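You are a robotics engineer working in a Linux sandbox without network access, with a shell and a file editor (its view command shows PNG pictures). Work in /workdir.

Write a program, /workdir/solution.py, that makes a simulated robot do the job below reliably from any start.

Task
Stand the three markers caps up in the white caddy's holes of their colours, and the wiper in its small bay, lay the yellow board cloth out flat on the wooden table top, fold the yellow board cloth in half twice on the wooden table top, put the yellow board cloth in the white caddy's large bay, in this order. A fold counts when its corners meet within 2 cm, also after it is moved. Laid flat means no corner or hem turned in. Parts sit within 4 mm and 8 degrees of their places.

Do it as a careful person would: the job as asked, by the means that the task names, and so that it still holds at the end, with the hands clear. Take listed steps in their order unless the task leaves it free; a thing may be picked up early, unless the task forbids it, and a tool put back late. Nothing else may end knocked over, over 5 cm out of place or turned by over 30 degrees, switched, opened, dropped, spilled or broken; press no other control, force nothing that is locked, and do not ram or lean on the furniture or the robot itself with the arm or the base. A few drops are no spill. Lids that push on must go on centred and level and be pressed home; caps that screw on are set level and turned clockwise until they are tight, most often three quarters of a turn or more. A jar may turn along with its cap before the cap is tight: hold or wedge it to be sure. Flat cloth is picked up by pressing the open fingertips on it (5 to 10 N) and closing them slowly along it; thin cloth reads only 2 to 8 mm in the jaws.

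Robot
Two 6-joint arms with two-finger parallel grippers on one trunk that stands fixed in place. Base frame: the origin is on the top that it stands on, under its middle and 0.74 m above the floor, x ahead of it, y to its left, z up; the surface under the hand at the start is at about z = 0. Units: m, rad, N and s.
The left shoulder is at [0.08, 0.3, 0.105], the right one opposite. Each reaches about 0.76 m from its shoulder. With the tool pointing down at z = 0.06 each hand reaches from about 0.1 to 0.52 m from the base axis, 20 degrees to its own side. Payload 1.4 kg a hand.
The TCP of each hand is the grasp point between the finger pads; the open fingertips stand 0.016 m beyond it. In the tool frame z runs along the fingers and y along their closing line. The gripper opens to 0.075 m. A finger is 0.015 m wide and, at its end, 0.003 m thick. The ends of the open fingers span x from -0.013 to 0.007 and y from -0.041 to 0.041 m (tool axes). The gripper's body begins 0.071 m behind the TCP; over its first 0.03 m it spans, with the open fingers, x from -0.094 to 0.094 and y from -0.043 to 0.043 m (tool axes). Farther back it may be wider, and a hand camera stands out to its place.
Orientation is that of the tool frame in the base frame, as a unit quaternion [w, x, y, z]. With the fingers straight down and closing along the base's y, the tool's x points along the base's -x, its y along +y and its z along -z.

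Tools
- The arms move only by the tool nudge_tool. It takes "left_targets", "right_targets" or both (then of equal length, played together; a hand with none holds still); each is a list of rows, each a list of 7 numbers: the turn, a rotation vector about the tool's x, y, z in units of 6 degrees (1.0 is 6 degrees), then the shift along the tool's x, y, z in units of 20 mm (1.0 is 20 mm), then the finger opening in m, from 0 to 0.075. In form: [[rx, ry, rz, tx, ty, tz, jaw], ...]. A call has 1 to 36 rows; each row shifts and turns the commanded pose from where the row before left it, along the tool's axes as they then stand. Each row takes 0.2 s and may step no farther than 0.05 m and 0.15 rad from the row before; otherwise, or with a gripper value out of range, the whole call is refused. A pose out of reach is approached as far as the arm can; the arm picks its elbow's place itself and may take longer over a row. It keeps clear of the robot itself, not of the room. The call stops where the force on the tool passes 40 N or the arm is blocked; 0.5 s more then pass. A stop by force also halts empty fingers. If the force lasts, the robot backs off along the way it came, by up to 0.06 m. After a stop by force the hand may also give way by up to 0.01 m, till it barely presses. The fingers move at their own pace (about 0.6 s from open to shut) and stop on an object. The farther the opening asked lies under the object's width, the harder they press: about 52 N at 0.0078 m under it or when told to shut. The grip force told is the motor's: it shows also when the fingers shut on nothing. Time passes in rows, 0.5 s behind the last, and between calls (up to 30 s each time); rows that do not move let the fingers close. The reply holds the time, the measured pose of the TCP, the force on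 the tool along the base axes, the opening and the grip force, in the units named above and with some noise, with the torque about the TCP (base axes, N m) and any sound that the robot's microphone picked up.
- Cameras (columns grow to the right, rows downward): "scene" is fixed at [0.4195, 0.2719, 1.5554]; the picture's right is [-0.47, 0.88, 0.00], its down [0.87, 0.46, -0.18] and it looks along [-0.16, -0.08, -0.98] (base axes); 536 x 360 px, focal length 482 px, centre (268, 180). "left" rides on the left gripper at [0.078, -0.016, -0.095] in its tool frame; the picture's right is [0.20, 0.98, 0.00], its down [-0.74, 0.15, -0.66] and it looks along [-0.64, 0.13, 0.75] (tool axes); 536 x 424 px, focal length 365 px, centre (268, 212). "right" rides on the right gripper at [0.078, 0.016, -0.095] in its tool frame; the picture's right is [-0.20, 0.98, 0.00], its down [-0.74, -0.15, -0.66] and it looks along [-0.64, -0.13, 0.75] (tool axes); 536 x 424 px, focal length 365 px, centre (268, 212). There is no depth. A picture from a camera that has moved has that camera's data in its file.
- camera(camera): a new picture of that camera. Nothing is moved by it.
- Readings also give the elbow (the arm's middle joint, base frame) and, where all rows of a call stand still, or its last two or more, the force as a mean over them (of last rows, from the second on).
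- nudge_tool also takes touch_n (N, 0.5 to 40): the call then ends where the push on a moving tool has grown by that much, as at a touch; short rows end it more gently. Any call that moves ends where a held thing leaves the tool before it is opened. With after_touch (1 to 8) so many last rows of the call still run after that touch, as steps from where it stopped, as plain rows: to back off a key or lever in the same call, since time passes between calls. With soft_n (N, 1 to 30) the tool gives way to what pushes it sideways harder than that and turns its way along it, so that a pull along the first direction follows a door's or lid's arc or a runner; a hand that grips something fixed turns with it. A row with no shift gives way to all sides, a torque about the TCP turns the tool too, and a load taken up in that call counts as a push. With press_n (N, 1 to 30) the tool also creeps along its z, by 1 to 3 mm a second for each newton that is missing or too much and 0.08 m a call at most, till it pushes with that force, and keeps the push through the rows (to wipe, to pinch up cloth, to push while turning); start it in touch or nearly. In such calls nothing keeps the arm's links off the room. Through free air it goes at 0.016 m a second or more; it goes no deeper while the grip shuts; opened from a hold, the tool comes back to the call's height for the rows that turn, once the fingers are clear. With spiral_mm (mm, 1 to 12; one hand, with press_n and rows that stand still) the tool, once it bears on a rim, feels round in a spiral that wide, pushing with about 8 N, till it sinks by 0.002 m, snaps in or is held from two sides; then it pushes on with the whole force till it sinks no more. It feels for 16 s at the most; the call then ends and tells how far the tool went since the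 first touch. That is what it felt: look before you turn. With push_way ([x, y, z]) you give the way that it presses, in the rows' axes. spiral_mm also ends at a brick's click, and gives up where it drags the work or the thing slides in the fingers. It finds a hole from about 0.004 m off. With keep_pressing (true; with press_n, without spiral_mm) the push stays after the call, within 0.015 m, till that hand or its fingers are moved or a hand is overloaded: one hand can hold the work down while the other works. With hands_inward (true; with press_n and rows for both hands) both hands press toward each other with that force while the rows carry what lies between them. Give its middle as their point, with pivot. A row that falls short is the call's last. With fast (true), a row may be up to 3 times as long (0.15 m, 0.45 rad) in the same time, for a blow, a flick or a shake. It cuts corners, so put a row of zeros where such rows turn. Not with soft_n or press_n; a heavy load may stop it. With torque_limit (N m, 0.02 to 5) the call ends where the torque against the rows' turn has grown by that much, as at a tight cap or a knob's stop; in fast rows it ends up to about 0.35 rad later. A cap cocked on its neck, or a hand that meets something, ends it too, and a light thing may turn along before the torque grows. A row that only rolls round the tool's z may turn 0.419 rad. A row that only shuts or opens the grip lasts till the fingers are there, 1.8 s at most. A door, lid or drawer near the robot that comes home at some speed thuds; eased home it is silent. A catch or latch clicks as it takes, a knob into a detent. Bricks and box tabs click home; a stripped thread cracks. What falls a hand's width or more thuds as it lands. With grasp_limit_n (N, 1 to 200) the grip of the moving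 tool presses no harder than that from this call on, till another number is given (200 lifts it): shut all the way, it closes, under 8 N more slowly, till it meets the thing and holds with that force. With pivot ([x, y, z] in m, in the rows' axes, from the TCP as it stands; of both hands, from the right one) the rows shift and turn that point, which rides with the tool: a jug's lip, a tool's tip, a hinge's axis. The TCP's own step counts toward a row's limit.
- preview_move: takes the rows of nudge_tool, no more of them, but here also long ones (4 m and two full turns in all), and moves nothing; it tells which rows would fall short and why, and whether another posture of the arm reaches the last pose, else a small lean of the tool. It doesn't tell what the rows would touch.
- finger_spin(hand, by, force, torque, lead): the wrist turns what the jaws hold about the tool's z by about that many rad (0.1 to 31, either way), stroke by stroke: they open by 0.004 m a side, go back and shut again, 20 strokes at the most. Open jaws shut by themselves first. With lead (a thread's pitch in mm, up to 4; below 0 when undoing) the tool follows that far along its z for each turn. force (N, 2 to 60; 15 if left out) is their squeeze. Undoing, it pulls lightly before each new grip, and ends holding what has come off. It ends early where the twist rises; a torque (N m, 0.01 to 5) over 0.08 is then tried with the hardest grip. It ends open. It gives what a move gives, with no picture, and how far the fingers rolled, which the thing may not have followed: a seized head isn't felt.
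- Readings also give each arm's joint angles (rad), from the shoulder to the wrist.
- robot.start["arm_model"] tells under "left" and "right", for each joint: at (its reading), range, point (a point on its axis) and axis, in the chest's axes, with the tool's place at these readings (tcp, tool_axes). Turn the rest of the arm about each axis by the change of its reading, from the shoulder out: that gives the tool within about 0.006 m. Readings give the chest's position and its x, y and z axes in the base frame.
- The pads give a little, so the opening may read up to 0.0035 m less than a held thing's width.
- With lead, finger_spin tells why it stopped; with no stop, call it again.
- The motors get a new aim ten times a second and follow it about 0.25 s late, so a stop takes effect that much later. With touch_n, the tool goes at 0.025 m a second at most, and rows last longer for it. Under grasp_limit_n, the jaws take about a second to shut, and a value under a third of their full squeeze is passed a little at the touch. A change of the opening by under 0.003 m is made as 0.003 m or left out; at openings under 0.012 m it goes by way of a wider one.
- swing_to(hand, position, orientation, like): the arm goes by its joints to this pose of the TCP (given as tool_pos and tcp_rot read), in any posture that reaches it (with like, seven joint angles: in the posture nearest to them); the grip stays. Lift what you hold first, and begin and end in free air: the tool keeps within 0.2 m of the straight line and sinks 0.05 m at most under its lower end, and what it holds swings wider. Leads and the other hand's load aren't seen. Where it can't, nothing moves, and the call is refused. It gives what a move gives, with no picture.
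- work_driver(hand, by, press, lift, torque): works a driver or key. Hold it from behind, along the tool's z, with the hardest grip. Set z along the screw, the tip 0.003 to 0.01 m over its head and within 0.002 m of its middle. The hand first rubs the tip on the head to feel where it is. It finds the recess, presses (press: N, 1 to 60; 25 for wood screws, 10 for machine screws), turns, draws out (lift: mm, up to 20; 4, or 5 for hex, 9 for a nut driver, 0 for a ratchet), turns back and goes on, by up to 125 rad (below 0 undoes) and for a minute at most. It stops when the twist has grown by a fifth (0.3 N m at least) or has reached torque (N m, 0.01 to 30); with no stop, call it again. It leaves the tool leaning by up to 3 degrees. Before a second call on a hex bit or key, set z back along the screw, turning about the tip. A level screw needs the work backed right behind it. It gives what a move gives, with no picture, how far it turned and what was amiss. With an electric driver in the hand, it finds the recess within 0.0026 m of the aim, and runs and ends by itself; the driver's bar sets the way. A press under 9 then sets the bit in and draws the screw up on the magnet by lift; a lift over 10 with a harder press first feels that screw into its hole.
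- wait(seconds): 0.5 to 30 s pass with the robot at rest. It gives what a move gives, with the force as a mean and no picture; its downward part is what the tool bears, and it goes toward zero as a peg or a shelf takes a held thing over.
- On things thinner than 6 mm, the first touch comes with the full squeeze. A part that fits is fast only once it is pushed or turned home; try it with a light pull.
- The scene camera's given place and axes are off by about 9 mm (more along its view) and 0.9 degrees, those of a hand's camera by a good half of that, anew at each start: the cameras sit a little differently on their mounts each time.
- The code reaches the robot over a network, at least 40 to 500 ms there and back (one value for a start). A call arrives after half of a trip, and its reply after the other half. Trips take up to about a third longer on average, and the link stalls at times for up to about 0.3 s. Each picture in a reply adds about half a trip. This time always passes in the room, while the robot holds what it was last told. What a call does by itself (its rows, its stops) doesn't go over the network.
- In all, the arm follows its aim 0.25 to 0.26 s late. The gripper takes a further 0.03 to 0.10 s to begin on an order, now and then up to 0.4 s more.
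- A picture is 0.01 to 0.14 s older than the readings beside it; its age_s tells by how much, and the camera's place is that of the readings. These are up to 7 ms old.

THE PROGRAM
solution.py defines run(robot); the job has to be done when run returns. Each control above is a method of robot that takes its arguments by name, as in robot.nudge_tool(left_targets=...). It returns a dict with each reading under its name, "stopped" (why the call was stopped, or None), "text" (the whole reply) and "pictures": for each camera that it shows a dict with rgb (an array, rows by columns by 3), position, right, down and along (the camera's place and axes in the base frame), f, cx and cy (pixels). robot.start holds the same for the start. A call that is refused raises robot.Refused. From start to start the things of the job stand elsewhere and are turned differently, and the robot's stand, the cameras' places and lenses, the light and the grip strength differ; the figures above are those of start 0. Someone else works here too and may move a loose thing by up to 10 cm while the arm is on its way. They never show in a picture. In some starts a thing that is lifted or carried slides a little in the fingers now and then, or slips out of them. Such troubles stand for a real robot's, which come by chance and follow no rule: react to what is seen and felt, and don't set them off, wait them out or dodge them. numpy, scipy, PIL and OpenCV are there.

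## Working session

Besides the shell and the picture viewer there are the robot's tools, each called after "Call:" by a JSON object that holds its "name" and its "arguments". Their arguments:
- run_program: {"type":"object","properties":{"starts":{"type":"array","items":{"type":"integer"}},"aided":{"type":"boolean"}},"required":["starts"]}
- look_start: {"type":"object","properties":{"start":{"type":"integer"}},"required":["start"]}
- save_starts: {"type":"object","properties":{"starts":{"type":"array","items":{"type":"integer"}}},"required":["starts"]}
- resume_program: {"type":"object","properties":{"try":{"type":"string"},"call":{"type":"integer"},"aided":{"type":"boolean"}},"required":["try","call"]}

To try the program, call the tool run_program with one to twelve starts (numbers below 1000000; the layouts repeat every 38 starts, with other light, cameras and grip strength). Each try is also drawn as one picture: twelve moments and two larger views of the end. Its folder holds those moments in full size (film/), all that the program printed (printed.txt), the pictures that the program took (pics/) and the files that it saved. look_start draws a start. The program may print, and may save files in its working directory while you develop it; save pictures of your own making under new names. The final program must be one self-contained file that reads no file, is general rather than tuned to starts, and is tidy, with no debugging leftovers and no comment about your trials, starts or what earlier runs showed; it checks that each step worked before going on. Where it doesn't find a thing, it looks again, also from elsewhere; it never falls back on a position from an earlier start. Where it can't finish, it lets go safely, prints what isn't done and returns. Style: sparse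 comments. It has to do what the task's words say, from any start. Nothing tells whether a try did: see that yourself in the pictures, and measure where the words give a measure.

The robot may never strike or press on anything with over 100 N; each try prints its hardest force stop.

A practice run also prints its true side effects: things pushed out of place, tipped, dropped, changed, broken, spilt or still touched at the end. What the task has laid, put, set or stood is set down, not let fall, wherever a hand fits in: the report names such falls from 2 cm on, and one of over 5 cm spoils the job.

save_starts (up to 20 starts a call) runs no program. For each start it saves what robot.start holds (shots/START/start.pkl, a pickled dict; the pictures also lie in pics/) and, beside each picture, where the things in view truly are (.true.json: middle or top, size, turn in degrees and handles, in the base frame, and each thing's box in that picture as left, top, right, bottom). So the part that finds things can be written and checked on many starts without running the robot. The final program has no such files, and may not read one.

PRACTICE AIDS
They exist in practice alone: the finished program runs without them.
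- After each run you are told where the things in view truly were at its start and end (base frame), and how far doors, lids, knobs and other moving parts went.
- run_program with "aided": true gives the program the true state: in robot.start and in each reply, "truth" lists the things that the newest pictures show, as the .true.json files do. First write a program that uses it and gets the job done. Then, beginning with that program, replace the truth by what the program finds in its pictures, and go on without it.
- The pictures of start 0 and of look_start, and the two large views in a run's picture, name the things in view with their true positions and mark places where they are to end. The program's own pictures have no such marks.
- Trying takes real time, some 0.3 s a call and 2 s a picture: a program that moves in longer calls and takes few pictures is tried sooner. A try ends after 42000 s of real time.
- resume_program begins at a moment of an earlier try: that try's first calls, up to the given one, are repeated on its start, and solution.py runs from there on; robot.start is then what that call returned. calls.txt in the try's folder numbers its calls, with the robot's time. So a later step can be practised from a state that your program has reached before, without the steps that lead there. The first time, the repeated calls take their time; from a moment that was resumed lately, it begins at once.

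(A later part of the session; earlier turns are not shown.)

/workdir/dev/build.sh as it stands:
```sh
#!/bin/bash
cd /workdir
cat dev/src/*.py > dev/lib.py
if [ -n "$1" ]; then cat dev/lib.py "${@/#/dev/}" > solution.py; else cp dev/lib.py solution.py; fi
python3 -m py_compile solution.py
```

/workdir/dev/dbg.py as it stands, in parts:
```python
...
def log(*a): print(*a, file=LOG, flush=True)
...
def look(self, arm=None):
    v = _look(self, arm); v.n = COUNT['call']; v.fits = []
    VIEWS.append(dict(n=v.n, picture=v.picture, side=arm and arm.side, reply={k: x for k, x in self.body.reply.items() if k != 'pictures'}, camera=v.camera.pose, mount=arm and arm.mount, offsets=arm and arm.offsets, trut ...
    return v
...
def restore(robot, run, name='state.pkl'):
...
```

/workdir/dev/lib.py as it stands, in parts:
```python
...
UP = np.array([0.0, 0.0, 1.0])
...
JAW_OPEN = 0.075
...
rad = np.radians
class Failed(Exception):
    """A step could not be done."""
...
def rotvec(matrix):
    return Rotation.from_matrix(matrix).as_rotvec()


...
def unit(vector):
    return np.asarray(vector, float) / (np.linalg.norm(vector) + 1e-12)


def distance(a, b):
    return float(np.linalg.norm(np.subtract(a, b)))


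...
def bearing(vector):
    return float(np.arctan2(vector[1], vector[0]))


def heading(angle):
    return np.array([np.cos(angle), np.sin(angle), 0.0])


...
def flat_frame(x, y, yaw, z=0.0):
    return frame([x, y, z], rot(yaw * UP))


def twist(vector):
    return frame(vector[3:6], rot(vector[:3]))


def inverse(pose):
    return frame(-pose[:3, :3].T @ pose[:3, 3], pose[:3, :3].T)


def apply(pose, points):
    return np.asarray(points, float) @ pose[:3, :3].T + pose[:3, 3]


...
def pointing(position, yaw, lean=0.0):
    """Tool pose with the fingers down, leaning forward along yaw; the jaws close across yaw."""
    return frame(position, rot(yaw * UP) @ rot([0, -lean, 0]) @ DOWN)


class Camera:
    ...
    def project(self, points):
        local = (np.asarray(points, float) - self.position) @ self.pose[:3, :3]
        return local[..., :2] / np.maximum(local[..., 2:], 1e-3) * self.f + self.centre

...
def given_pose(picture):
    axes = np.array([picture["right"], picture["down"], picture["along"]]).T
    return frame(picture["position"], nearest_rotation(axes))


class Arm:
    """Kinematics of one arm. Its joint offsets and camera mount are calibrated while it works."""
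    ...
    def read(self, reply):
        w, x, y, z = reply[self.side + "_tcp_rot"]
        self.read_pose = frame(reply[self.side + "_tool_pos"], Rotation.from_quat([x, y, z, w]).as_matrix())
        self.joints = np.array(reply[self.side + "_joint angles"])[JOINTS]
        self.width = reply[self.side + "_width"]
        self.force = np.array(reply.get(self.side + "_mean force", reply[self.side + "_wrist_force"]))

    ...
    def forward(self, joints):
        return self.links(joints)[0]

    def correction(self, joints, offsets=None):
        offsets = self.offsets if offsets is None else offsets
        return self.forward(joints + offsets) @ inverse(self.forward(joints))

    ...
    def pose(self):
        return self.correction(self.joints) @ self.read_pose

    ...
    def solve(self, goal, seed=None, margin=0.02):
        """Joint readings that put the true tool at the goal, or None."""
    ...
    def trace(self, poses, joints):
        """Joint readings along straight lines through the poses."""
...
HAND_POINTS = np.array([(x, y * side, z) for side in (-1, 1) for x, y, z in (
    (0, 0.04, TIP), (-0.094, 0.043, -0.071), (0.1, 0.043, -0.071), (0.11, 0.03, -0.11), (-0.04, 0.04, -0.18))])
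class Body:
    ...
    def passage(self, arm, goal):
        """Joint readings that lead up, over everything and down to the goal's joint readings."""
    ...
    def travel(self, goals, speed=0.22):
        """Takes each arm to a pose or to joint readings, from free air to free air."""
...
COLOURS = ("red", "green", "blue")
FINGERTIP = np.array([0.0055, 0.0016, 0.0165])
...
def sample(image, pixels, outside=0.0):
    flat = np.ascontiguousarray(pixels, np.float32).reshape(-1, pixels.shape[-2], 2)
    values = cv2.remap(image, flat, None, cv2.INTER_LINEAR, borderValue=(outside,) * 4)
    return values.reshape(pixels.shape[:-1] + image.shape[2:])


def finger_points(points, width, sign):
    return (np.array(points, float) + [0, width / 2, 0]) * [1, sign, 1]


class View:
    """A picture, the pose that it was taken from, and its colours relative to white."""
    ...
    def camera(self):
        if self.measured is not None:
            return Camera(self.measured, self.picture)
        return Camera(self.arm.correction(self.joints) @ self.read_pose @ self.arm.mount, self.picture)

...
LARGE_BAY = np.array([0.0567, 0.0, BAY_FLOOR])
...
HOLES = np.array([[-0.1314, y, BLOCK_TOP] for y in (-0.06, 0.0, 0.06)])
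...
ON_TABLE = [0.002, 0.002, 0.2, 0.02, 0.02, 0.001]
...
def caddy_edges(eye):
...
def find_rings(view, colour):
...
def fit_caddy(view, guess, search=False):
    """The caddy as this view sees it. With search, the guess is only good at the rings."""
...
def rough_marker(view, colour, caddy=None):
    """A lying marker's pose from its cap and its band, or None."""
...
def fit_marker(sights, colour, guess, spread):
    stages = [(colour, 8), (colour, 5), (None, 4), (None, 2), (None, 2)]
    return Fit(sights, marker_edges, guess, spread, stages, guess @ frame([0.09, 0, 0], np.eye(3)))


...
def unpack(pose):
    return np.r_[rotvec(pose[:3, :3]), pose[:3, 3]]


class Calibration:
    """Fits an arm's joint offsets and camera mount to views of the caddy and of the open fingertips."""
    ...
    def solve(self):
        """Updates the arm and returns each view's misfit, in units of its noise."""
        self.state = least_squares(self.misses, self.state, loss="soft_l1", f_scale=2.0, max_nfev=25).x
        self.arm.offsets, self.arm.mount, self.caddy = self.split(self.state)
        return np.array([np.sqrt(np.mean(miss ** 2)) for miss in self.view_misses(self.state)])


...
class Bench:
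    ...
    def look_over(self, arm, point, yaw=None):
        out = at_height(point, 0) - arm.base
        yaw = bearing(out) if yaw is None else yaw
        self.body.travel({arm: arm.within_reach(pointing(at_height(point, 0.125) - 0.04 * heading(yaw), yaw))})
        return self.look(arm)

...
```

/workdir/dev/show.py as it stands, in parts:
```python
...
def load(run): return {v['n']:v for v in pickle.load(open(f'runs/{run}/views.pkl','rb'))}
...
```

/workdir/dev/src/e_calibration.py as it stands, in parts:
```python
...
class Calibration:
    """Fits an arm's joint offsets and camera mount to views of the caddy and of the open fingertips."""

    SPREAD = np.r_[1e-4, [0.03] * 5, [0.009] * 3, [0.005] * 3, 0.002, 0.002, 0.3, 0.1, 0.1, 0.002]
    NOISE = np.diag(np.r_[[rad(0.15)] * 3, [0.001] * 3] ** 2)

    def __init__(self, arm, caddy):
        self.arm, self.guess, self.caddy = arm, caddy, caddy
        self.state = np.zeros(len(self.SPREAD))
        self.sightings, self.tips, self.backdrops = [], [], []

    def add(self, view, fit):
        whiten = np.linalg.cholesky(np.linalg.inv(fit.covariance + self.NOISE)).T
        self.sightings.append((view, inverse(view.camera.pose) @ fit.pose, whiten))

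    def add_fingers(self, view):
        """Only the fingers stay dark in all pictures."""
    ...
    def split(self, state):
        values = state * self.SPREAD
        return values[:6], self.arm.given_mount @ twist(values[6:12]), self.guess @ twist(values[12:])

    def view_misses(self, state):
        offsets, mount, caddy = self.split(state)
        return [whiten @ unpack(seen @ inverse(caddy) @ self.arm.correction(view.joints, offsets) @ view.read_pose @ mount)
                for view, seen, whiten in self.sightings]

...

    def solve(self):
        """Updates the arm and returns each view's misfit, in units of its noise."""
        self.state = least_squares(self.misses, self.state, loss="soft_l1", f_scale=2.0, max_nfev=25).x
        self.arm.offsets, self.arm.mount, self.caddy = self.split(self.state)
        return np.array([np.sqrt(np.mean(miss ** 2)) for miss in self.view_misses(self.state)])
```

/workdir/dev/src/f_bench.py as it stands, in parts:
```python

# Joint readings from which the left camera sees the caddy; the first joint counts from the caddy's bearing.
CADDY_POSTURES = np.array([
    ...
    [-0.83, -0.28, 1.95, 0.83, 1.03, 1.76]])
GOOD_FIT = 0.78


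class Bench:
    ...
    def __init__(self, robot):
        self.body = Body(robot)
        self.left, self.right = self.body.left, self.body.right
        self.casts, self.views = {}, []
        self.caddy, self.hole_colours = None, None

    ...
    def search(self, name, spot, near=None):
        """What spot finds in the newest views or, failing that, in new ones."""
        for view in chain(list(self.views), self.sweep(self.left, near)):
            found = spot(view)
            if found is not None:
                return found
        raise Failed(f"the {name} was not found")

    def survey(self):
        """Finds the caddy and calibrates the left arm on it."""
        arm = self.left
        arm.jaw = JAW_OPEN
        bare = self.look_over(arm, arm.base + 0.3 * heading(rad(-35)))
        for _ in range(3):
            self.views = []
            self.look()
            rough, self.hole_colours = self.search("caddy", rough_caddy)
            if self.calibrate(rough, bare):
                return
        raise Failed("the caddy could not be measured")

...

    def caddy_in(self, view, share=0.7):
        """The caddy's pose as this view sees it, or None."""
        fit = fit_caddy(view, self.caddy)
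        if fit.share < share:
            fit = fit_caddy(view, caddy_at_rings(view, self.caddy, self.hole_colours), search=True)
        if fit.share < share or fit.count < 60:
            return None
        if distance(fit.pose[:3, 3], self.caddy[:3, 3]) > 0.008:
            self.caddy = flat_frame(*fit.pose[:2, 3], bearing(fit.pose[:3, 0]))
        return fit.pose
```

View /workdir/view/a.png

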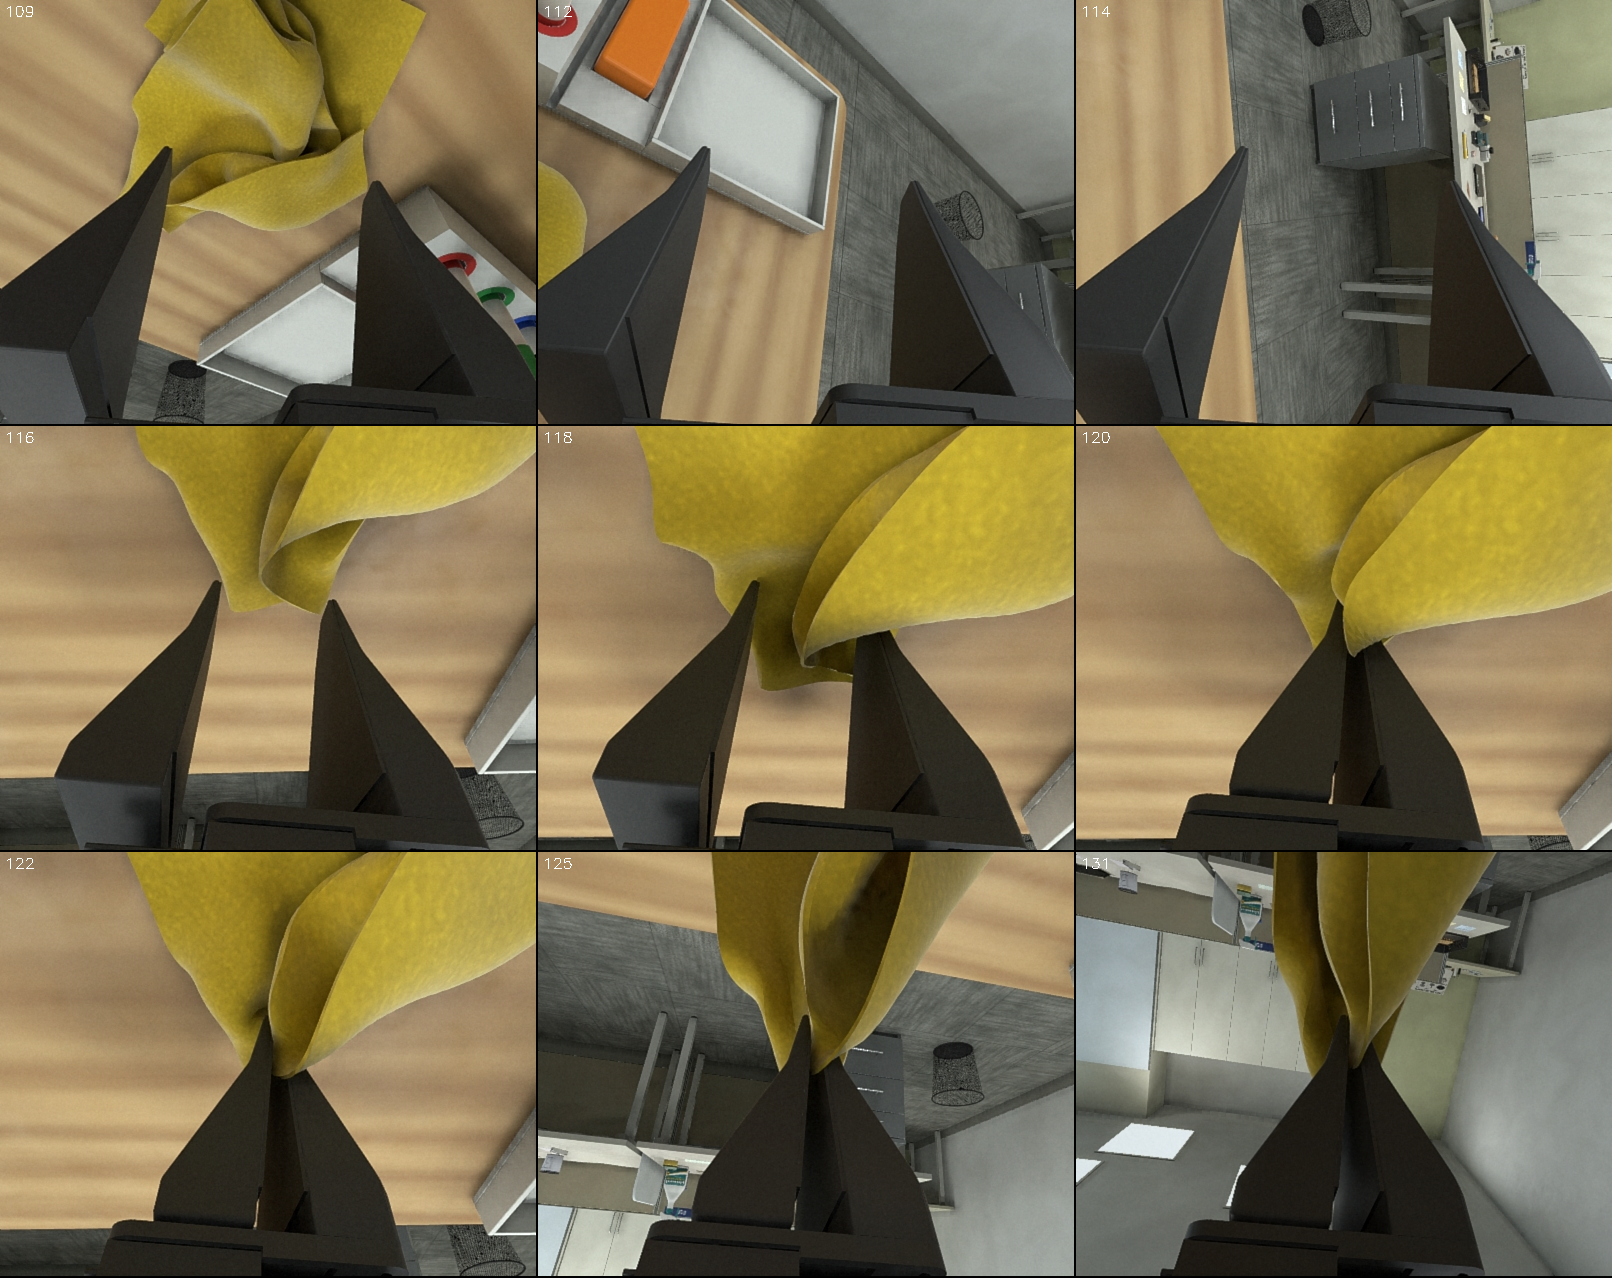

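View /workdir/runs/012_start3/film.png

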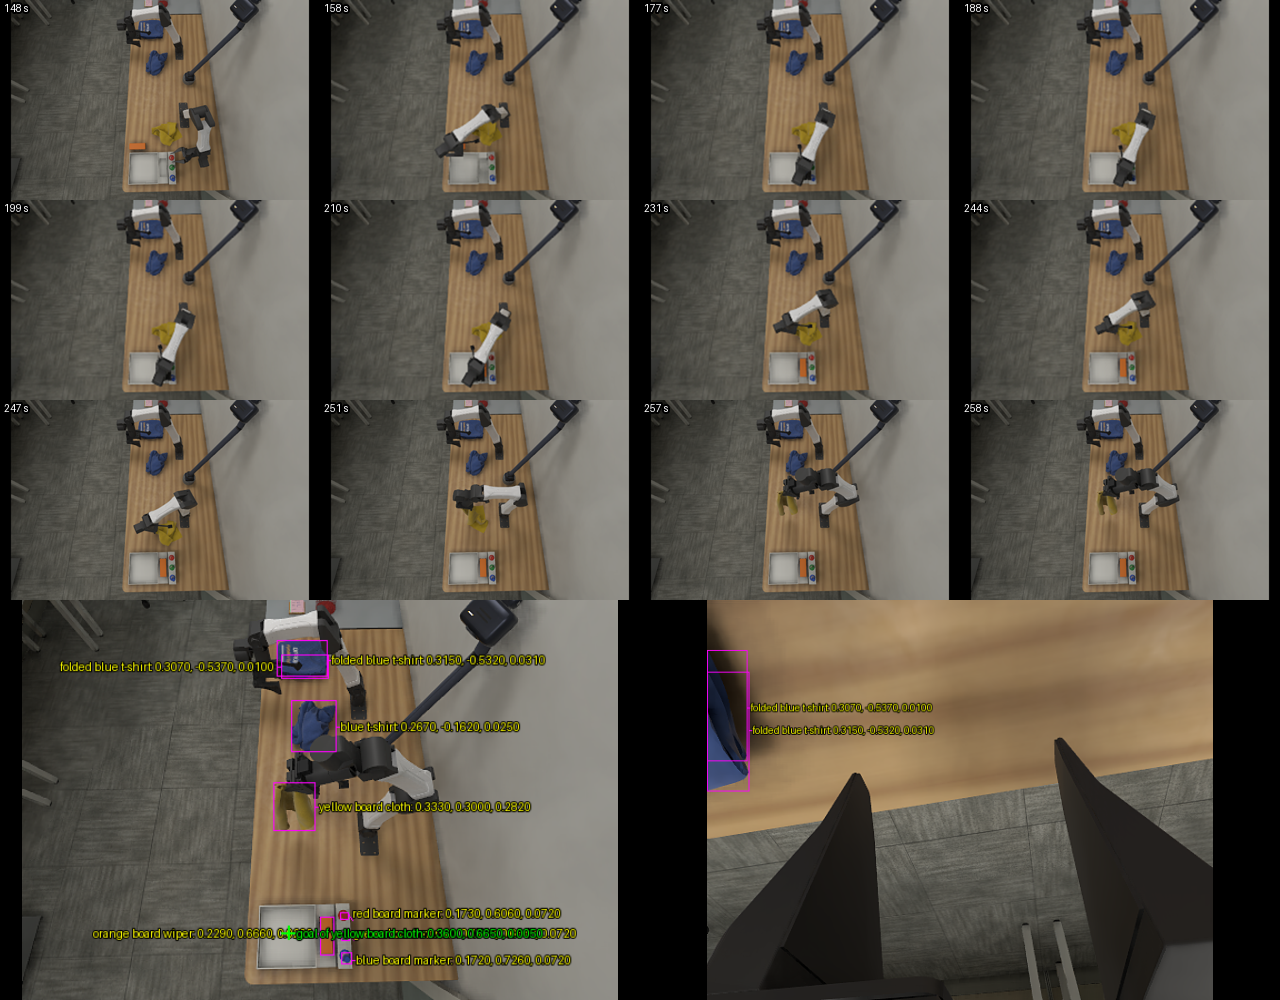

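```bash
cd /workdir
ls -l --time-style=full-iso runs/012_start3 | head -20; ls -l --time-style=full-iso solution.py; grep -l "information\|logdet\|inv(" dev/t*.py; cat dev/t8.py | head -70
```

```text
total 12668
-rw-r--r-- 1 agent agent    2677 1970-01-01 00:00:00.000000000 +0000 calls.txt
drwxr-xr-x 2 agent agent    4096 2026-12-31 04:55:51.831852612 +0000 film
-rw-r--r-- 1 agent agent 1146741 1970-01-01 00:00:00.000000000 +0000 film.png
-rw-r--r-- 1 agent agent    1988 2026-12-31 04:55:21.819853960 +0000 log.txt
drwxr-xr-x 2 agent agent    4096 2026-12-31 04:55:21.809950677 +0000 pics
-rw-r--r-- 1 agent agent     313 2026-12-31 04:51:55.755863214 +0000 printed.txt
-rw-r--r-- 1 agent agent   54161 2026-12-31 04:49:36.202561449 +0000 solution.py
-rw-r--r-- 1 agent agent 1949062 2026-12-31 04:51:47.599863580 +0000 start.pkl
-rw-r--r-- 1 agent agent    3774 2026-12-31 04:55:21.823853960 +0000 state.pkl
-rw-r--r-- 1 agent agent 9791277 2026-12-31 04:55:21.827853959 +0000 views.pkl
-rw-r--r-- 1 agent agent 54161 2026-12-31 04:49:21.147017121 +0000 solution.py
import sys,pickle,json,time; sys.path.insert(0,'dev')
from lib import *
np.set_printoptions(precision=3,suppress=True,linewidth=200)
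d=pickle.load(open('shots/0/start.pkl','rb')); L=Arm('left',d); v=View(d['pictures']['left'],L); pic=v.picture
clear=cv2.erode(np.pad(v.clear,30),np.ones((51,51)))[30:-30,30:-30]
C=flat_frame(0.303,0.665,0); rs=np.random.RandomState(0); c=[]
PROBE=np.array([(0,s*0.04,0.016) for s in(-1,1)]+[(a*0.094,s*0.043,-0.071) for a in(-1,1) for s in(-1,1)]+[(0.1,0,-0.08),(-0.085,0,-0.13)])
rings=apply(C,HOLES)
for i in range(150000):
    q=np.array([rs.uniform(-1.9,0.3),rs.uniform(-0.3,1.2),rs.uniform(0.7,2.5),rs.uniform(0.0,1.45),rs.uniform(0.35,2.8),rs.uniform(-1.9,1.9)])
    T=L.forward(q); cam=Camera(T@L.mount,pic)
    if not 0.16<distance(cam.position,rings[1])<0.36: continue
    if sample(clear,cam.project(rings)).min()<1: continue
    P=apply(T,PROBE)
    if P[:,2].min()<0.105 or P[:,0].min()<-0.04 or P[:,1].max()>0.80: continue
    el=np.degrees(np.arcsin(unit(cam.position-rings[1])[2]))
    if el<35: continue
    E=apply(C,caddy_edges(apply(inverse(C),cam.position))[0]); fr=(sample(v.clear,cam.project(E))>0.9).mean()
    if fr<0.6: continue
    c.append((q,T,fr,el))
print(len(c))
def jac(q):
    T0=L.forward(q)@L.mount; Jm=[]
    for e in np.eye(15)*1e-4:
        T=flat_frame(0.303+e[12],0.665+e[13],e[14])@inverse(C); T=inverse(T)@L.forward(q+e[:6])@twist(e[6:12])@L.mount
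        Jm.append(np.r_[rotvec(T[:3,:3]@T0[:3,:3].T)/0.003,(T[:3,3]-T0[:3,3])/0.001]/1e-4)
    return np.array(Jm).T
Js=[jac(x[0]) for x in c]; H0=np.diag(1/np.r_[[.03]*6,[.008]*3,[.001]*3,[.05]*3]**2); H0[0,0]=1e8
work=[L.solve(pointing(p,y,l)) for p,y,l in (([.35,.3,.02],0,.3),([.35,.5,.03],0,0),([.2,.1,.02],-1,0),([.45,.1,.02],-1.5,0),([.45,.35,.02],1.5,0))]
W=np.vstack([jac(q) for q in work])
sel=[]
for k in range(7):
    H=H0+sum(Js[i].T@Js[i] for i in sel)
    sc=[np.trace(W@np.linalg.solve(H+J.T@J,W.T)) for J in Js]; sel.append(int(np.argmin(sc))); print(k,np.sqrt(min(sc)/len(W)))
for i in sorted(sel,key=lambda i:c[i][0][5]):
    q,T,fr,el=c[i]; T=inverse(C)@T; print(q,T[:3,3],Rotation.from_matrix(T[:3,:3]@DOWN).as_euler('ZYX',degrees=True).round(),round(fr,2),round(el))
```

```bash
cd /workdir && ls -l --time-style=full-iso runs/012_start3/pics | grep png | awk '{print $7,$9}' | head -20; cat > dev/t10.py <<'E'
import sys,pickle,json,time; sys.path.insert(0,'dev')
from lib import *
np.set_printoptions(precision=2,suppress=True,linewidth=200)
d=pickle.load(open('shots/0/start.pkl','rb')); L=Arm('right',d); v=View(d['pictures']['right'],L); pic=v.picture
clear=cv2.erode(np.pad(v.clear,30),np.ones((61,61)))[30:-30,30:-30]
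C=flat_frame(0.303,0.665,0); rs=np.random.RandomState(0); c=[]
rings=apply(C,np.r_[HOLES,[LARGE_BAY]])
print(L.axes[0])
for i in range(250000):
    q=np.array([rs.uniform(-1.7,-0.3),rs.uniform(-0.5,1.5),rs.uniform(0.2,2.5),rs.uniform(-0.6,1.45),rs.uniform(0.35,2.8),rs.uniform(-1.95,1.95)])
    T=L.forward(q); cam=Camera(T@L.mount,pic)
    if distance(cam.position,rings[1])>0.8: continue
    if sample(clear,cam.project(rings)).min()<1 or (apply(inverse(cam.pose),rings)[:,2]<0.1).any(): continue
    P=apply(T,HAND_POINTS)
    if P[:,2].min()<0.11 or P[:,0].min()<0.17 or P[:,0].max()>0.62: continue
    el=np.degrees(np.arcsin(unit(cam.position-rings[1])[2]))
    if el<20: continue
    E=apply(C,caddy_edges(apply(inverse(C),cam.position))[0]); fr=(sample(v.clear,cam.project(E))>0.9).mean()
    if fr<0.8: continue
    c.append((q,T,fr,el))
print(len(c))
def camjac(q):
    T0=L.forward(q)@L.mount; Jm=[]
    for e in np.eye(12)*1e-4: Jm.append(unpack(inverse(L.forward(q+e[:6])@L.mount@twist(e[6:]))@T0)/1e-4)
    return np.array(Jm).T
def info(q):
    cam=Camera(L.forward(q)@L.mount,pic); P=apply(C,[(x,y,0.03) for x in (-.15,0,.15) for y in (-.1,.1)])
    J=np.array([(Camera(cam.pose@inverse(twist(e)),pic).project(P)-cam.project(P)).ravel()/1e-5 for e in np.eye(6)*1e-5]).T/0.25
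    cov=np.linalg.inv(J.T@J)+Calibration.NOISE; K=camjac(q); return K.T@np.linalg.inv(cov)@K
c=c[:1500]; Is=[info(x[0]) for x in c]
H0=np.diag(1/np.r_[[.03]*6,[.009]*3,[.005]*3]**2)
tips=np.array([finger_points(FINGERTIP,0.075,s) for s in (-1,1)])
J=np.array([(Camera(L.mount@twist(e[6:]),pic).project(tips)-Camera(L.mount,pic).project(tips)).ravel()/1e-5 for e in np.eye(12)*1e-5]).T; H0+=J.T@J
work=[L.solve(pointing(p,y,l)) for p,y,l in (([.17,0,.02],0,0),([.45,0,.02],0,.3),([.3,.1,.02],1,.2),([.45,0,.3],0,.9))]
W=np.vstack([np.array([(L.forward(q+e[:6])[:3,3]-L.forward(q)[:3,3])/1e-4 for e in np.eye(12)*1e-4]).T for q in work])
sel=[]
for k in range(6):
    H=H0+sum(Is[i] for i in sel)
    sc=[np.trace(W@np.linalg.solve(H+I,W.T)) for I in Is]; sel.append(int(np.argmin(sc))); print(k,np.sqrt(min(sc)/len(W))*1000,'mm')
print(np.degrees(np.sqrt(np.diag(np.linalg.inv(H0+sum(Is[i] for i in sel)))))[:6])
for i in sorted(sel,key=lambda i:c[i][0][5]):
    q,T,fr,el=c[i]; print(q,T[:3,3],round(fr,2),round(el),round(distance((T@L.mount)[:3,3],C[:3,3]),2))
E
python3 dev/t10.py
```

```text
00:00:00.000000000 133_left.png
00:00:00.000000000 136_left.png
00:00:00.000000000 137_scene.png
00:00:00.000000000 139_left.png
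00:00:00.000000000 141_left.png
00:00:00.000000000 144_left.png
00:00:00.000000000 146_left.png
00:00:00.000000000 148_left.png
00:00:00.000000000 151_left.png
00:00:00.000000000 152_scene.png
00:00:00.000000000 154_left.png
00:00:00.000000000 155_scene.png
00:00:00.000000000 157_left.png
00:00:00.000000000 158_scene.png
00:00:00.000000000 160_left.png
00:00:00.000000000 161_scene.png
[0. 0. 1.]
0Traceback (most recent call last):
  File "/workdir/dev/t10.py", line 35, in <module>
    W=np.vstack([np.array([(L.forward(q+e[:6])[:3,3]-L.forward(q)[:3,3])/1e-4 for e in np.eye(12)*1e-4]).T for q in work])
                                      ~^~~~~~
TypeError: unsupported operand type(s) for +: 'NoneType' and 'float'
```

```bash
cd /workdir && sed -i 's/rs.uniform(-1.7,-0.3)/rs.uniform(0.3,1.7)/; s/work=\[L.solve(pointing(p,y,l))/work=[L.solve(L.within_reach(pointing(p,y,l)))/' dev/t10.py && python3 dev/t10.py
```

```text
[0. 0. 1.]
81
0 1.5885443275768458 mm
1 1.047597698651791 mm
2 0.9019347354925821 mm
3 0.7983470859632593 mm
4 0.7260523137703049 mm
5 0.6781492940909692 mm
[0.08 0.2  0.34 0.24 0.11 0.33]
[ 1.07  0.5   1.45 -0.07  1.54 -1.91] [0.39 0.24 0.24] 1.0 21 0.62
[ 1.05  0.55  1.16  0.51  1.42 -1.84] [0.38 0.22 0.22] 1.0 20 0.62
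[ 1.26  0.61  0.97  0.6   2.06 -1.83] [0.35 0.23 0.27] 1.0 28 0.64
[ 0.74  0.41  1.27  0.02  0.91 -1.54] [0.46 0.16 0.35] 0.86 22 0.73
[ 0.98  0.85  1.15 -0.04  0.47  1.53] [0.24 0.26 0.19] 1.0 21 0.57
[ 0.9   1.17  0.33 -0.04  0.38  1.54] [0.3  0.27 0.3 ] 0.87 25 0.59
```

```bash
cd /workdir && cat > dev/exp_r.py <<'E'
@guarded
def run(robot):
    bench = restore(robot, '009_start3', 'state0.pkl'); body = bench.body; R = bench.right
    bench.look_over(R, R.base + 0.42 * heading(rad(65)))
    for q in ([1.26,.61,.97,.6,2.06,-1.83],[1.05,.55,1.16,.51,1.42,-1.84],[1.07,.5,1.45,-.07,1.54,-1.91],[.74,.41,1.27,.02,.91,-1.54],[.98,.85,1.15,-.04,.47,1.53],[.9,1.17,.33,-.04,.38,1.54]):
        body.travel({R: np.array(q)}); bench.look(R)
    L = bench.left; L.jaw = 0.03
    for r, yaw, lean in ((0.13,0,0),(0.11,0,0),(0.09,0,0),(0.11,0,-20),(0.09,0,-20),(0.07,0,-25),(0.11,90,0),(0.09,90,0),(0.07,90,0)):
        goal = pointing([0.06 + r, 0.28, 0.02], rad(yaw), rad(lean)); route = body.passage(L, L.solve(goal))
        path = [L.read_pose] + [L.forward(q) for q in route]
        rows = [[*map(float, rotvec(s[:3,:3]) / rad(6)), *map(float, s[:3,3] / .02), 0.03] for s in [inverse(a) @ b for a, b in zip(path, path[1:])]]
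        log(r, yaw, lean, robot.preview_move(left_targets=rows)['text'][:400])
E
dev/build.sh dbg.py exp_r.py
```

```text
(no output)
```

Call:
{"name": "resume_program", "arguments": {"try": "009_start3", "call": 17}}

```text
start 3: the program ran to its end; ended at 64 s after 23 calls; force stops 0; side effects: none; picture: runs/013_start3/film.png
truly, at the start (base frame, m): red board marker middle [0.311, 0.286, 0.01], turned 88.0 degrees; green board marker middle [0.401, 0.379, 0.01], turned 79.0 degrees; blue board marker middle [0.386, 0.459, 0.01], turned 90.0 degrees; orange board wiper middle [0.406, 0.526, 0.015], turned -180.0 degrees; yellow board cloth middle [0.189, 0.436, 0.018], its own corners [[0.189, 0.353, 0.001], [0.083, 0.466, 0.002], [0.147, 0.486, 0.019], [0.291, 0.414, 0.001]], 29% lying open; wooden table top top [0.151, 0.035, 0.0], turned 90.0 degrees; white caddy's large bay top [0.36, 0.665, 0.005], turned 90.0 degrees; white caddy middle [0.303, 0.665, 0.025], turned 90.0 degrees; blue t-shirt middle [0.267, -0.162, 0.025], its own corners (two of the hem, then the upper outer ends) [[0.353, -0.161, 0.002], [0.269, -0.129, 0.014], [0.29, -0.261, 0.001], [0.283, -0.088, 0.001]], the middle of its top edge [0.201, -0.249, 0.003], 19% lying open; folded blue t-shirt middle [0.315, -0.532, 0.031], turned 91.0 degrees; folded blue t-shirt middle [0.307, -0.537, 0.01], turned 89.0 degrees
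truly, at the end (base frame, m): red board marker middle [0.311, 0.286, 0.01], turned 88.0 degrees; green board marker middle [0.401, 0.379, 0.01], turned 79.0 degrees; blue board marker middle [0.386, 0.459, 0.01], turned 90.0 degrees; orange board wiper middle [0.406, 0.526, 0.015], turned -180.0 degrees; yellow board cloth middle [0.189, 0.436, 0.018], its own corners [[0.189, 0.353, 0.001], [0.083, 0.466, 0.002], [0.147, 0.486, 0.019], [0.291, 0.414, 0.001]], 29% lying open; wooden table top top [0.151, 0.035, 0.0], turned 90.0 degrees; white caddy's large bay top [0.36, 0.665, 0.005], turned 90.0 degrees; white caddy middle [0.303, 0.665, 0.025], turned 90.0 degrees
Traceback (most recent call last):
  File "solution.py", line 1132, in run
    try: f(robot)
         ~^^^^^^^
  File "solution.py", line 1153, in run
    goal = pointing([0.06 + r, 0.28, 0.02], rad(yaw), rad(lean)); route = body.passage(L, L.solve(goal))
                                                                          ~~~~~~~~~~~~^^^^^^^^^^^^^^^^^^
  File "solution.py", line 301, in passage
    up, down = self.rise(arm, arm.joints), self.rise(arm, goal)[::-1]
                                           ~~~~~~~~~^^^^^^^^^^^
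  File "solution.py", line 295, in rise
    pose = arm.within_reach(shifted(start, UP * height), route[-1], margin=0.0)
  File "solution.py", line 190, in within_reach
    raise Failed(f"the {self.side} hand cannot reach {np.round(goal[:3, 3], 2)}")
<run_path>.Failed: the left hand cannot reach [0.13 0.28 0.11]
```

```bash
cd /workdir && cat runs/013_start3/log.txt | cut -c1-420; python3 dev/show.py 013_start3 1 22 24 26 28 30 32
```

```text
1 t33.8 {'seconds': 0.5}  
19 t37.0 r11 [222.4  42.6 126.6] w75.0 f[-0.2  0.3  0.4]   
20 camera right
21 t42.0 r17 [347.8 225.4 270.8] w75.0 f[-1.3 -3.5 -3. ]   
22 camera right
23 t44.6 r5 [381.  225.8 213.1] w75.0 f[1.2 4.  2.1]   
24 camera right
25 t46.9 r4 [396.4 234.3 242.5] w75.0 f[1.5 2.2 0.5]   
26 camera right
27 t49.5 r5 [460.5 158.2 344.9] w75.0 f[-1.3 -1.2 -1.7]   
28 camera right
29 t56.5 r27 [234.5 264.2 198.8] w75.0 f[-1.4 -2.3  0. ]   
30 camera right
31 t59.1 r5 [295.3 278.2 290.8] w75.0 f[-0.6 -0.2  0.8]   
32 camera right
0.13 0 0 left hand would fall short: row 15, 16, 17, 18, 19, 20, 21, 22, 23 (row 15: the arm would meet the other arm; short by 0.01 m and 0.122 rad; no clear posture reaches the last pose from here; it does with the tool turned by [-0.367, 0.384, 0.0] rad about the base axes)
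0.11 0 0 left hand would fall short: row 15, 16, 17, 18, 19, 20, 21, 22, 23 (row 15: the arm would meet the other arm; short by 0.011 m and 0.122 rad; no clear posture reaches the last pose from here; it does with the tool turned by [0.524, -0.017, -0.017] rad about the base axes)
0.09 0 0 left hand would fall short: row 15, 16, 17, 18, 19, 20, 21, 22, 23 (row 15: the arm would meet the other arm; short by 0.011 m and 0.122 rad; no clear posture reaches the last pose from here; it does with the tool turned by [0.384, 0.367, -0.017] rad about the base axes)
0.11 0 -20 left hand would fall short: row 15, 16, 17, 18, 19, 20, 21, 22, 23 (row 15: the arm would meet the other arm; short by 0.014 m and 0.209 rad; no clear posture reaches the last pose from here; it does with the tool turned by [0.489, -0.017, -0.192] rad about the base axes)
0.09 0 -20 left hand would fall short: row 15, 16, 17, 18, 19, 20, 21, 22, 23 (row 15: the arm would meet the other arm; short by 0.006 m and 0.07 rad; no clear posture reaches the last pose from here; it does with the tool turned by [0.244, 0.0, -0.087] rad about the base axes)
0.07 0 -25 left hand would fall short: row 16, 17, 18, 19, 20, 21, 22, 23 (row 16: the arm would meet the robot's body; short by 0.011 m and 0.157 rad; no clear posture reaches the last pose from here; it does with the tool turned by [0.227, 0.0, -0.122] rad about the base axes)
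0.11 90 0 left hand would fall short: row 17, 18, 19, 20, 21, 22, 23 (row 17: the arm would meet the robot's body; short by 0.014 m and 0.0 rad; no clear posture reaches the last pose from here; it does with the tool turned by [-0.367, 0.384, 0.0] rad about the base axes)
0.09 90 0 left hand would fall short: row 15, 16, 17, 18, 19, 20, 21, 22, 23 (row 15: the arm would meet the robot's body; short by 0.006 m and 0.035 rad; no clear posture reaches the last pose from here)
Traceback (most recent call last):
  File "solution.py", line 1132, in run
    try: f(robot)
         ~^^^^^^^
  File "solution.py", line 1153, in run
    goal = pointing([0.06 + r, 0.28, 0.02], rad(yaw), rad(lean)); route = body.passage(L, L.solve(goal))
                                                                          ~~~~~~~~~~~~^^^^^^^^^^^^^^^^^^
  File "solution.py", line 301, in passage
    up, down = self.rise(arm, arm.joints), self.rise(arm, goal)[::-1]
                                           ~~~~~~~~~^^^^^^^^^^^
  File "solution.py", line 295, in rise
    pose = arm.within_reach(shifted(start, UP * height), route[-1], margin=0.0)
  File "solution.py", line 190, in within_reach
    raise Failed(f"the {self.side} hand cannot reach {np.round(goal[:3, 3], 2)}")
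<run_path>.Failed: the left hand cannot reach [0.13 0.28 0.11]
```

View /workdir/view/a.png

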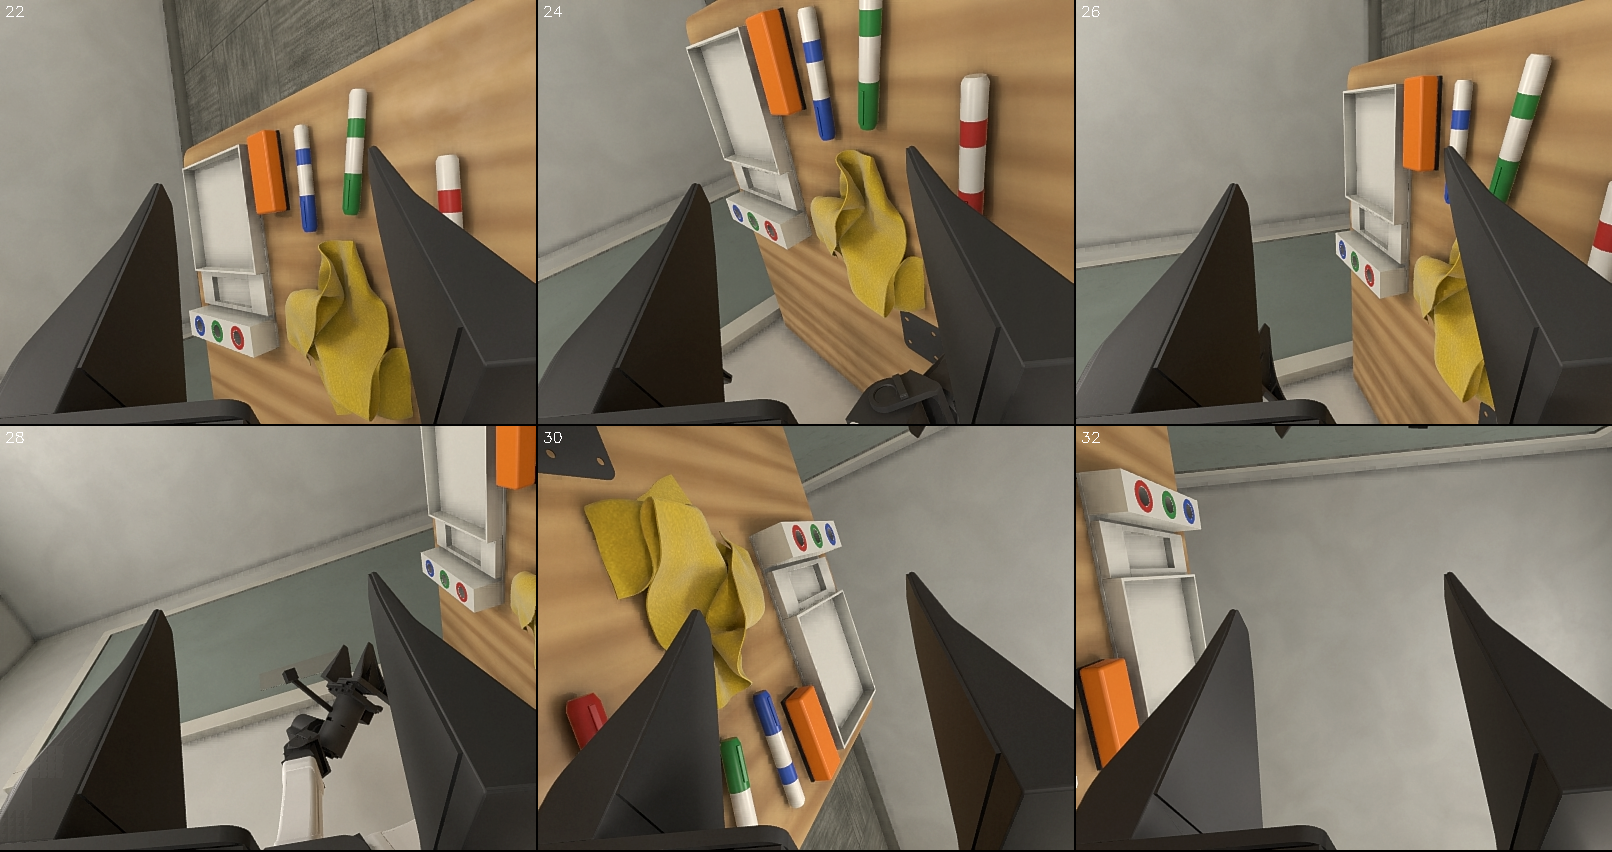

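```bash
cd /workdir && python3 - <<'E'
p='/workdir/dev/src/e_calibration.py'; s=open(p).read()
s=s.replace('''    SPREAD = np.r_[1e-4, [0.03] * 5, [0.009] * 3, [0.005] * 3, 0.002, 0.002, 0.3, 0.1, 0.1, 0.002]
''','').replace('''    def __init__(self, arm, caddy):
        self.arm, self.guess, self.caddy = arm, caddy, caddy
        self.state = np.zeros(len(self.SPREAD))
        self.sightings, self.tips, self.backdrops = [], [], []
''','''    def __init__(self, arm, caddy, known):
        self.arm, self.guess, self.caddy = arm, caddy, caddy
        first, place = (0.03, [1e-4, 1e-4, 0.004, 1e-4, 1e-4, 1e-4]) if known else (1e-4, [0.002, 0.002, 0.3, 0.1, 0.1, 0.002])
        self.spread = np.r_[first, [0.03] * 5, [0.009] * 3, [0.005] * 3, place]
        self.state = np.zeros(len(self.spread))
        self.sightings, self.rings, self.tips, self.backdrops = [], [], [], []

    def add_rings(self, view, colours):
        for colour, hole in zip(colours, HOLES):
            expected = view.camera.project(apply(self.caddy, hole))
            pixels = sorted(map(view.camera.project, find_rings(view, colour)), key=lambda pixel: distance(pixel, expected))
            if pixels and distance(pixels[0], expected) < (50 if self.sightings else 130):
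                self.rings.append((view, hole, pixels[0]))
''').replace("state * self.SPREAD","state * self.spread")
old=s[s.index("    def view_misses"):s.index("    def solve")]
new='''    def caddy_from(self, view, state):
        offsets, mount, caddy = self.split(state)
        return inverse(caddy) @ self.arm.correction(view.joints, offsets) @ view.read_pose @ mount

    def view_misses(self, state):
        return [whiten @ unpack(seen @ self.caddy_from(view, state)) for view, seen, whiten in self.sightings]

    def misses(self, state):
        mount = self.split(state)[1]
        tips = [Camera(mount, picture).project(point) - pixel for picture, point, pixel in self.tips]
        rings = [(Camera(self.caddy_from(view, state), view.picture).project(hole) - pixel) / 2 for view, hole, pixel in self.rings]
        return np.concatenate([state, *self.view_misses(state), *tips, *rings])

'''
s=s.replace(old,new); open(p,'w').write(s)
p='/workdir/dev/src/f_bench.py'; s=open(p).read()
old=s[s.index("# Joint readings from"):s.index("GOOD_FIT")]
new='''# Joint readings from which each hand's camera sees the caddy; the first joint counts from the caddy's bearing.
CADDY_POSTURES = {
    "left": [[0.73, -0.28, 2.33, 0.67, 2.73, -1.47], [0.47, 0.12, 1.74, 1.36, 2.15, -0.2], [-0.19, 0.3, 1.36, 1.33, 1.48, -1.36],
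             [-0.17, 0.5, 1.17, 1.39, 1.71, 0.68], [-0.88, 0.28, 1.67, 1.16, 0.63, 0.23], [-0.83, -0.28, 1.95, 0.83, 1.03, 1.76]],
    "right": [[-0.06, 0.61, 0.97, 0.6, 2.06, -1.83], [-0.27, 0.55, 1.16, 0.51, 1.42, -1.84], [-0.25, 0.5, 1.45, -0.07, 1.54, -1.91],
              [-0.34, 0.85, 1.15, -0.04, 0.47, 1.53]]}
'''
s=s.replace(old,new)
old=s[s.index("    def survey"):s.index("    def caddy_in")]
new='''    def park(self, *arms):
        for arm in arms:
            arm.jaw = JAW_OPEN
        self.body.travel({arm: pointing(arm.base + 0.2 * heading(PARK[arm.side]) + 0.14 * UP, PARK[arm.side], 0.2) for arm in arms})

    def survey(self):
        """Finds the caddy and calibrates both arms on it."""
        for _ in range(3):
            self.park(self.right)
            self.views = []
            self.look_over(self.left, self.left.base + 0.3 * heading(rad(-35)))
            self.look()
            self.caddy, self.hole_colours = self.search("caddy", rough_caddy)
            if self.calibrate(self.left, False):
                self.look_over(self.right, self.right.base + 0.42 * heading(rad(65)))
                calibrated = self.calibrate(self.right, True)
                self.park(self.right)
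                if calibrated:
                    return
        raise Failed("the caddy could not be measured")

    def calibrate(self, arm, known):
        calibration, views = Calibration(arm, self.caddy, known), []
        calibration.add_fingers(next(view for view in self.views if view.arm is arm))
        calibration.solve()
        for posture in CADDY_POSTURES[arm.side]:
            self.body.travel({arm: posture + np.eye(6)[0] * bearing(calibration.caddy[:3, 3] - arm.base) * arm.axes[0, 2]})
            views.append(self.look(arm))
            calibration.add_fingers(views[-1])
            calibration.add_rings(views[-1], self.hole_colours)
            calibration.solve()
            fit = fit_caddy(views[-1], calibration.caddy, search=not calibration.sightings)
            if fit.share > GOOD_FIT:
                calibration.add(views[-1], fit)
        calibration.solve()
        calibration.sightings, calibration.rings = [], []
        for view in views:
            fit = fit_caddy(view, calibration.caddy)
            if fit.share > GOOD_FIT:
                calibration.add(view, fit)
        misfits = calibration.solve()
        if not known:
            self.caddy = calibration.caddy
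        return np.sum(misfits < 2.5) >= len(views) - 1

'''
s=s.replace(old,new).replace("GOOD_FIT = 0.78\n",'GOOD_FIT = 0.74\nPARK = {"left": rad(45), "right": rad(5)}\n')
open(p,'w').write(s)
E
dev/build.sh; cat > /tmp/t.py <<'E'
import sys,time; sys.path.insert(0,'dev'); from show import *
np.set_printoptions(linewidth=200,suppress=True,precision=2)
run='013_start3'; V=load(run); S=pickle.load(open('runs/009_start3/state0.pkl','rb'))
for extra in ([0]*6,[3,-3,2,3,-3,3],[-3,3,3,3,2,-3]):
    A=Arm('right',pickle.load(open(f'runs/{run}/start.pkl','rb')))
    def view(n):
        A.read(V[n]['reply']); pic=dict(V[n]['picture']); e=rad(extra)
        P=A.forward(A.joints+e)@inverse(A.forward(A.joints))@given_pose(pic); A.joints=A.joints+e
        pic.update(position=P[:3,3],right=P[:3,0],down=P[:3,1],along=P[:3,2]); return View(pic,A,V[n]['cast'])
    cal=Calibration(A,S['caddy'],True); cal.add_fingers(view(20)); cal.solve(); W=[]
    for n in (22,24,26,30):
        v=view(n); W.append(v); cal.add_fingers(v); cal.add_rings(v,COLOURS); cal.solve()
        f=fit_caddy(v,cal.caddy,search=not cal.sightings)
        if f.share>.74: cal.add(v,f)
        print(n,len(cal.rings),round(f.share,2),f.count,np.degrees(A.offsets)+extra)
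    cal.solve(); cal.sightings,cal.rings=[],[]
    for v in W:
        f=fit_caddy(v,cal.caddy); cal.add(v,f)
    print(cal.solve(),np.degrees(A.offsets)+extra,cal.state[6:15])
    T={t['name']:t for t in pickle.load(open('runs/009_start3/views.pkl','rb'))[0]['truth']}
    for v in W[:2]:
        for c in ('green','blue'):
            m=rough_marker(v,c,cal.caddy)
            if m is not None: f=fit_marker([(v,v.camera)],c,m,ON_TABLE); print('   ',c,f.share,f.pose[:3,3]*1000)
E
python3 /tmp/t.py
```

```text
22 2 0.72 319 [-0.19  0.73  0.5   0.25  0.05 -0.48]
24 5 0.75 330 [-0.17  0.64  0.59  0.16  0.03 -0.57]
26 8 0.72 317 [-0.39  2.02 -1.57  0.48 -0.39 -0.95]
30 11 0.74 328 [-0.01  2.05 -1.82  1.32  0.47 -1.01]
[0.95 0.92 0.56 0.92] [-0.19  2.05 -2.18  1.88  0.22 -1.09] [-0.81 -0.18 -0.12  0.28 -0.1   0.66  0.11  0.   -3.05]
    green 0.9421487603305785 [465.88 363.22   9.23]
    blue 0.9834710743801653 [453.57 455.5    8.94]
    green 0.8181818181818182 [467.86 363.67  10.39]
    blue 0.9586776859504132 [455.83 455.62  10.6 ]
22 0 0.33 148 [ 3. -3.  2.  3. -3.  3.]
24 0 0.35 132 [ 3. -3.  2.  3. -3.  3.]
26 1 0.28 95 [ 9.38 -7.79 -1.46  1.02 -5.42  4.07]
30 2 0.36 74 [14.54 -5.66 -2.53 -0.04 -3.77  1.51]
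[1.59 5.88 4.81 3.96] [13.91 -4.14 -2.43 -1.38 -5.15  0.08] [11.54 -1.71 -2.06  0.73  2.74  1.22  0.04  0.02  1.56]
22 2 0.71 316 [-0.53 -0.54  0.22  1.29  0.37 -2.12]
24 5 0.75 329 [ 0.03 -0.17  0.44  0.79  0.96 -1.63]
26 8 0.73 321 [-0.4   2.32 -2.29  1.16 -0.32 -1.26]
30 11 0.74 327 [-0.09  2.36 -2.57  1.91  0.32 -1.26]
[1.05 0.95 0.6  0.83] [-0.28  2.21 -2.52  2.14  0.07 -1.3 ] [-0.79 -0.43 -0.04  0.34 -0.1   0.65  0.09  0.   -2.62]
    green 0.9421487603305785 [466.25 363.22   9.12]
    blue 0.9917355371900827 [453.77 455.37   8.81]
    green 0.8181818181818182 [468.23 364.01  10.45]
    blue 0.9504132231404959 [456.07 455.97  10.69]
```

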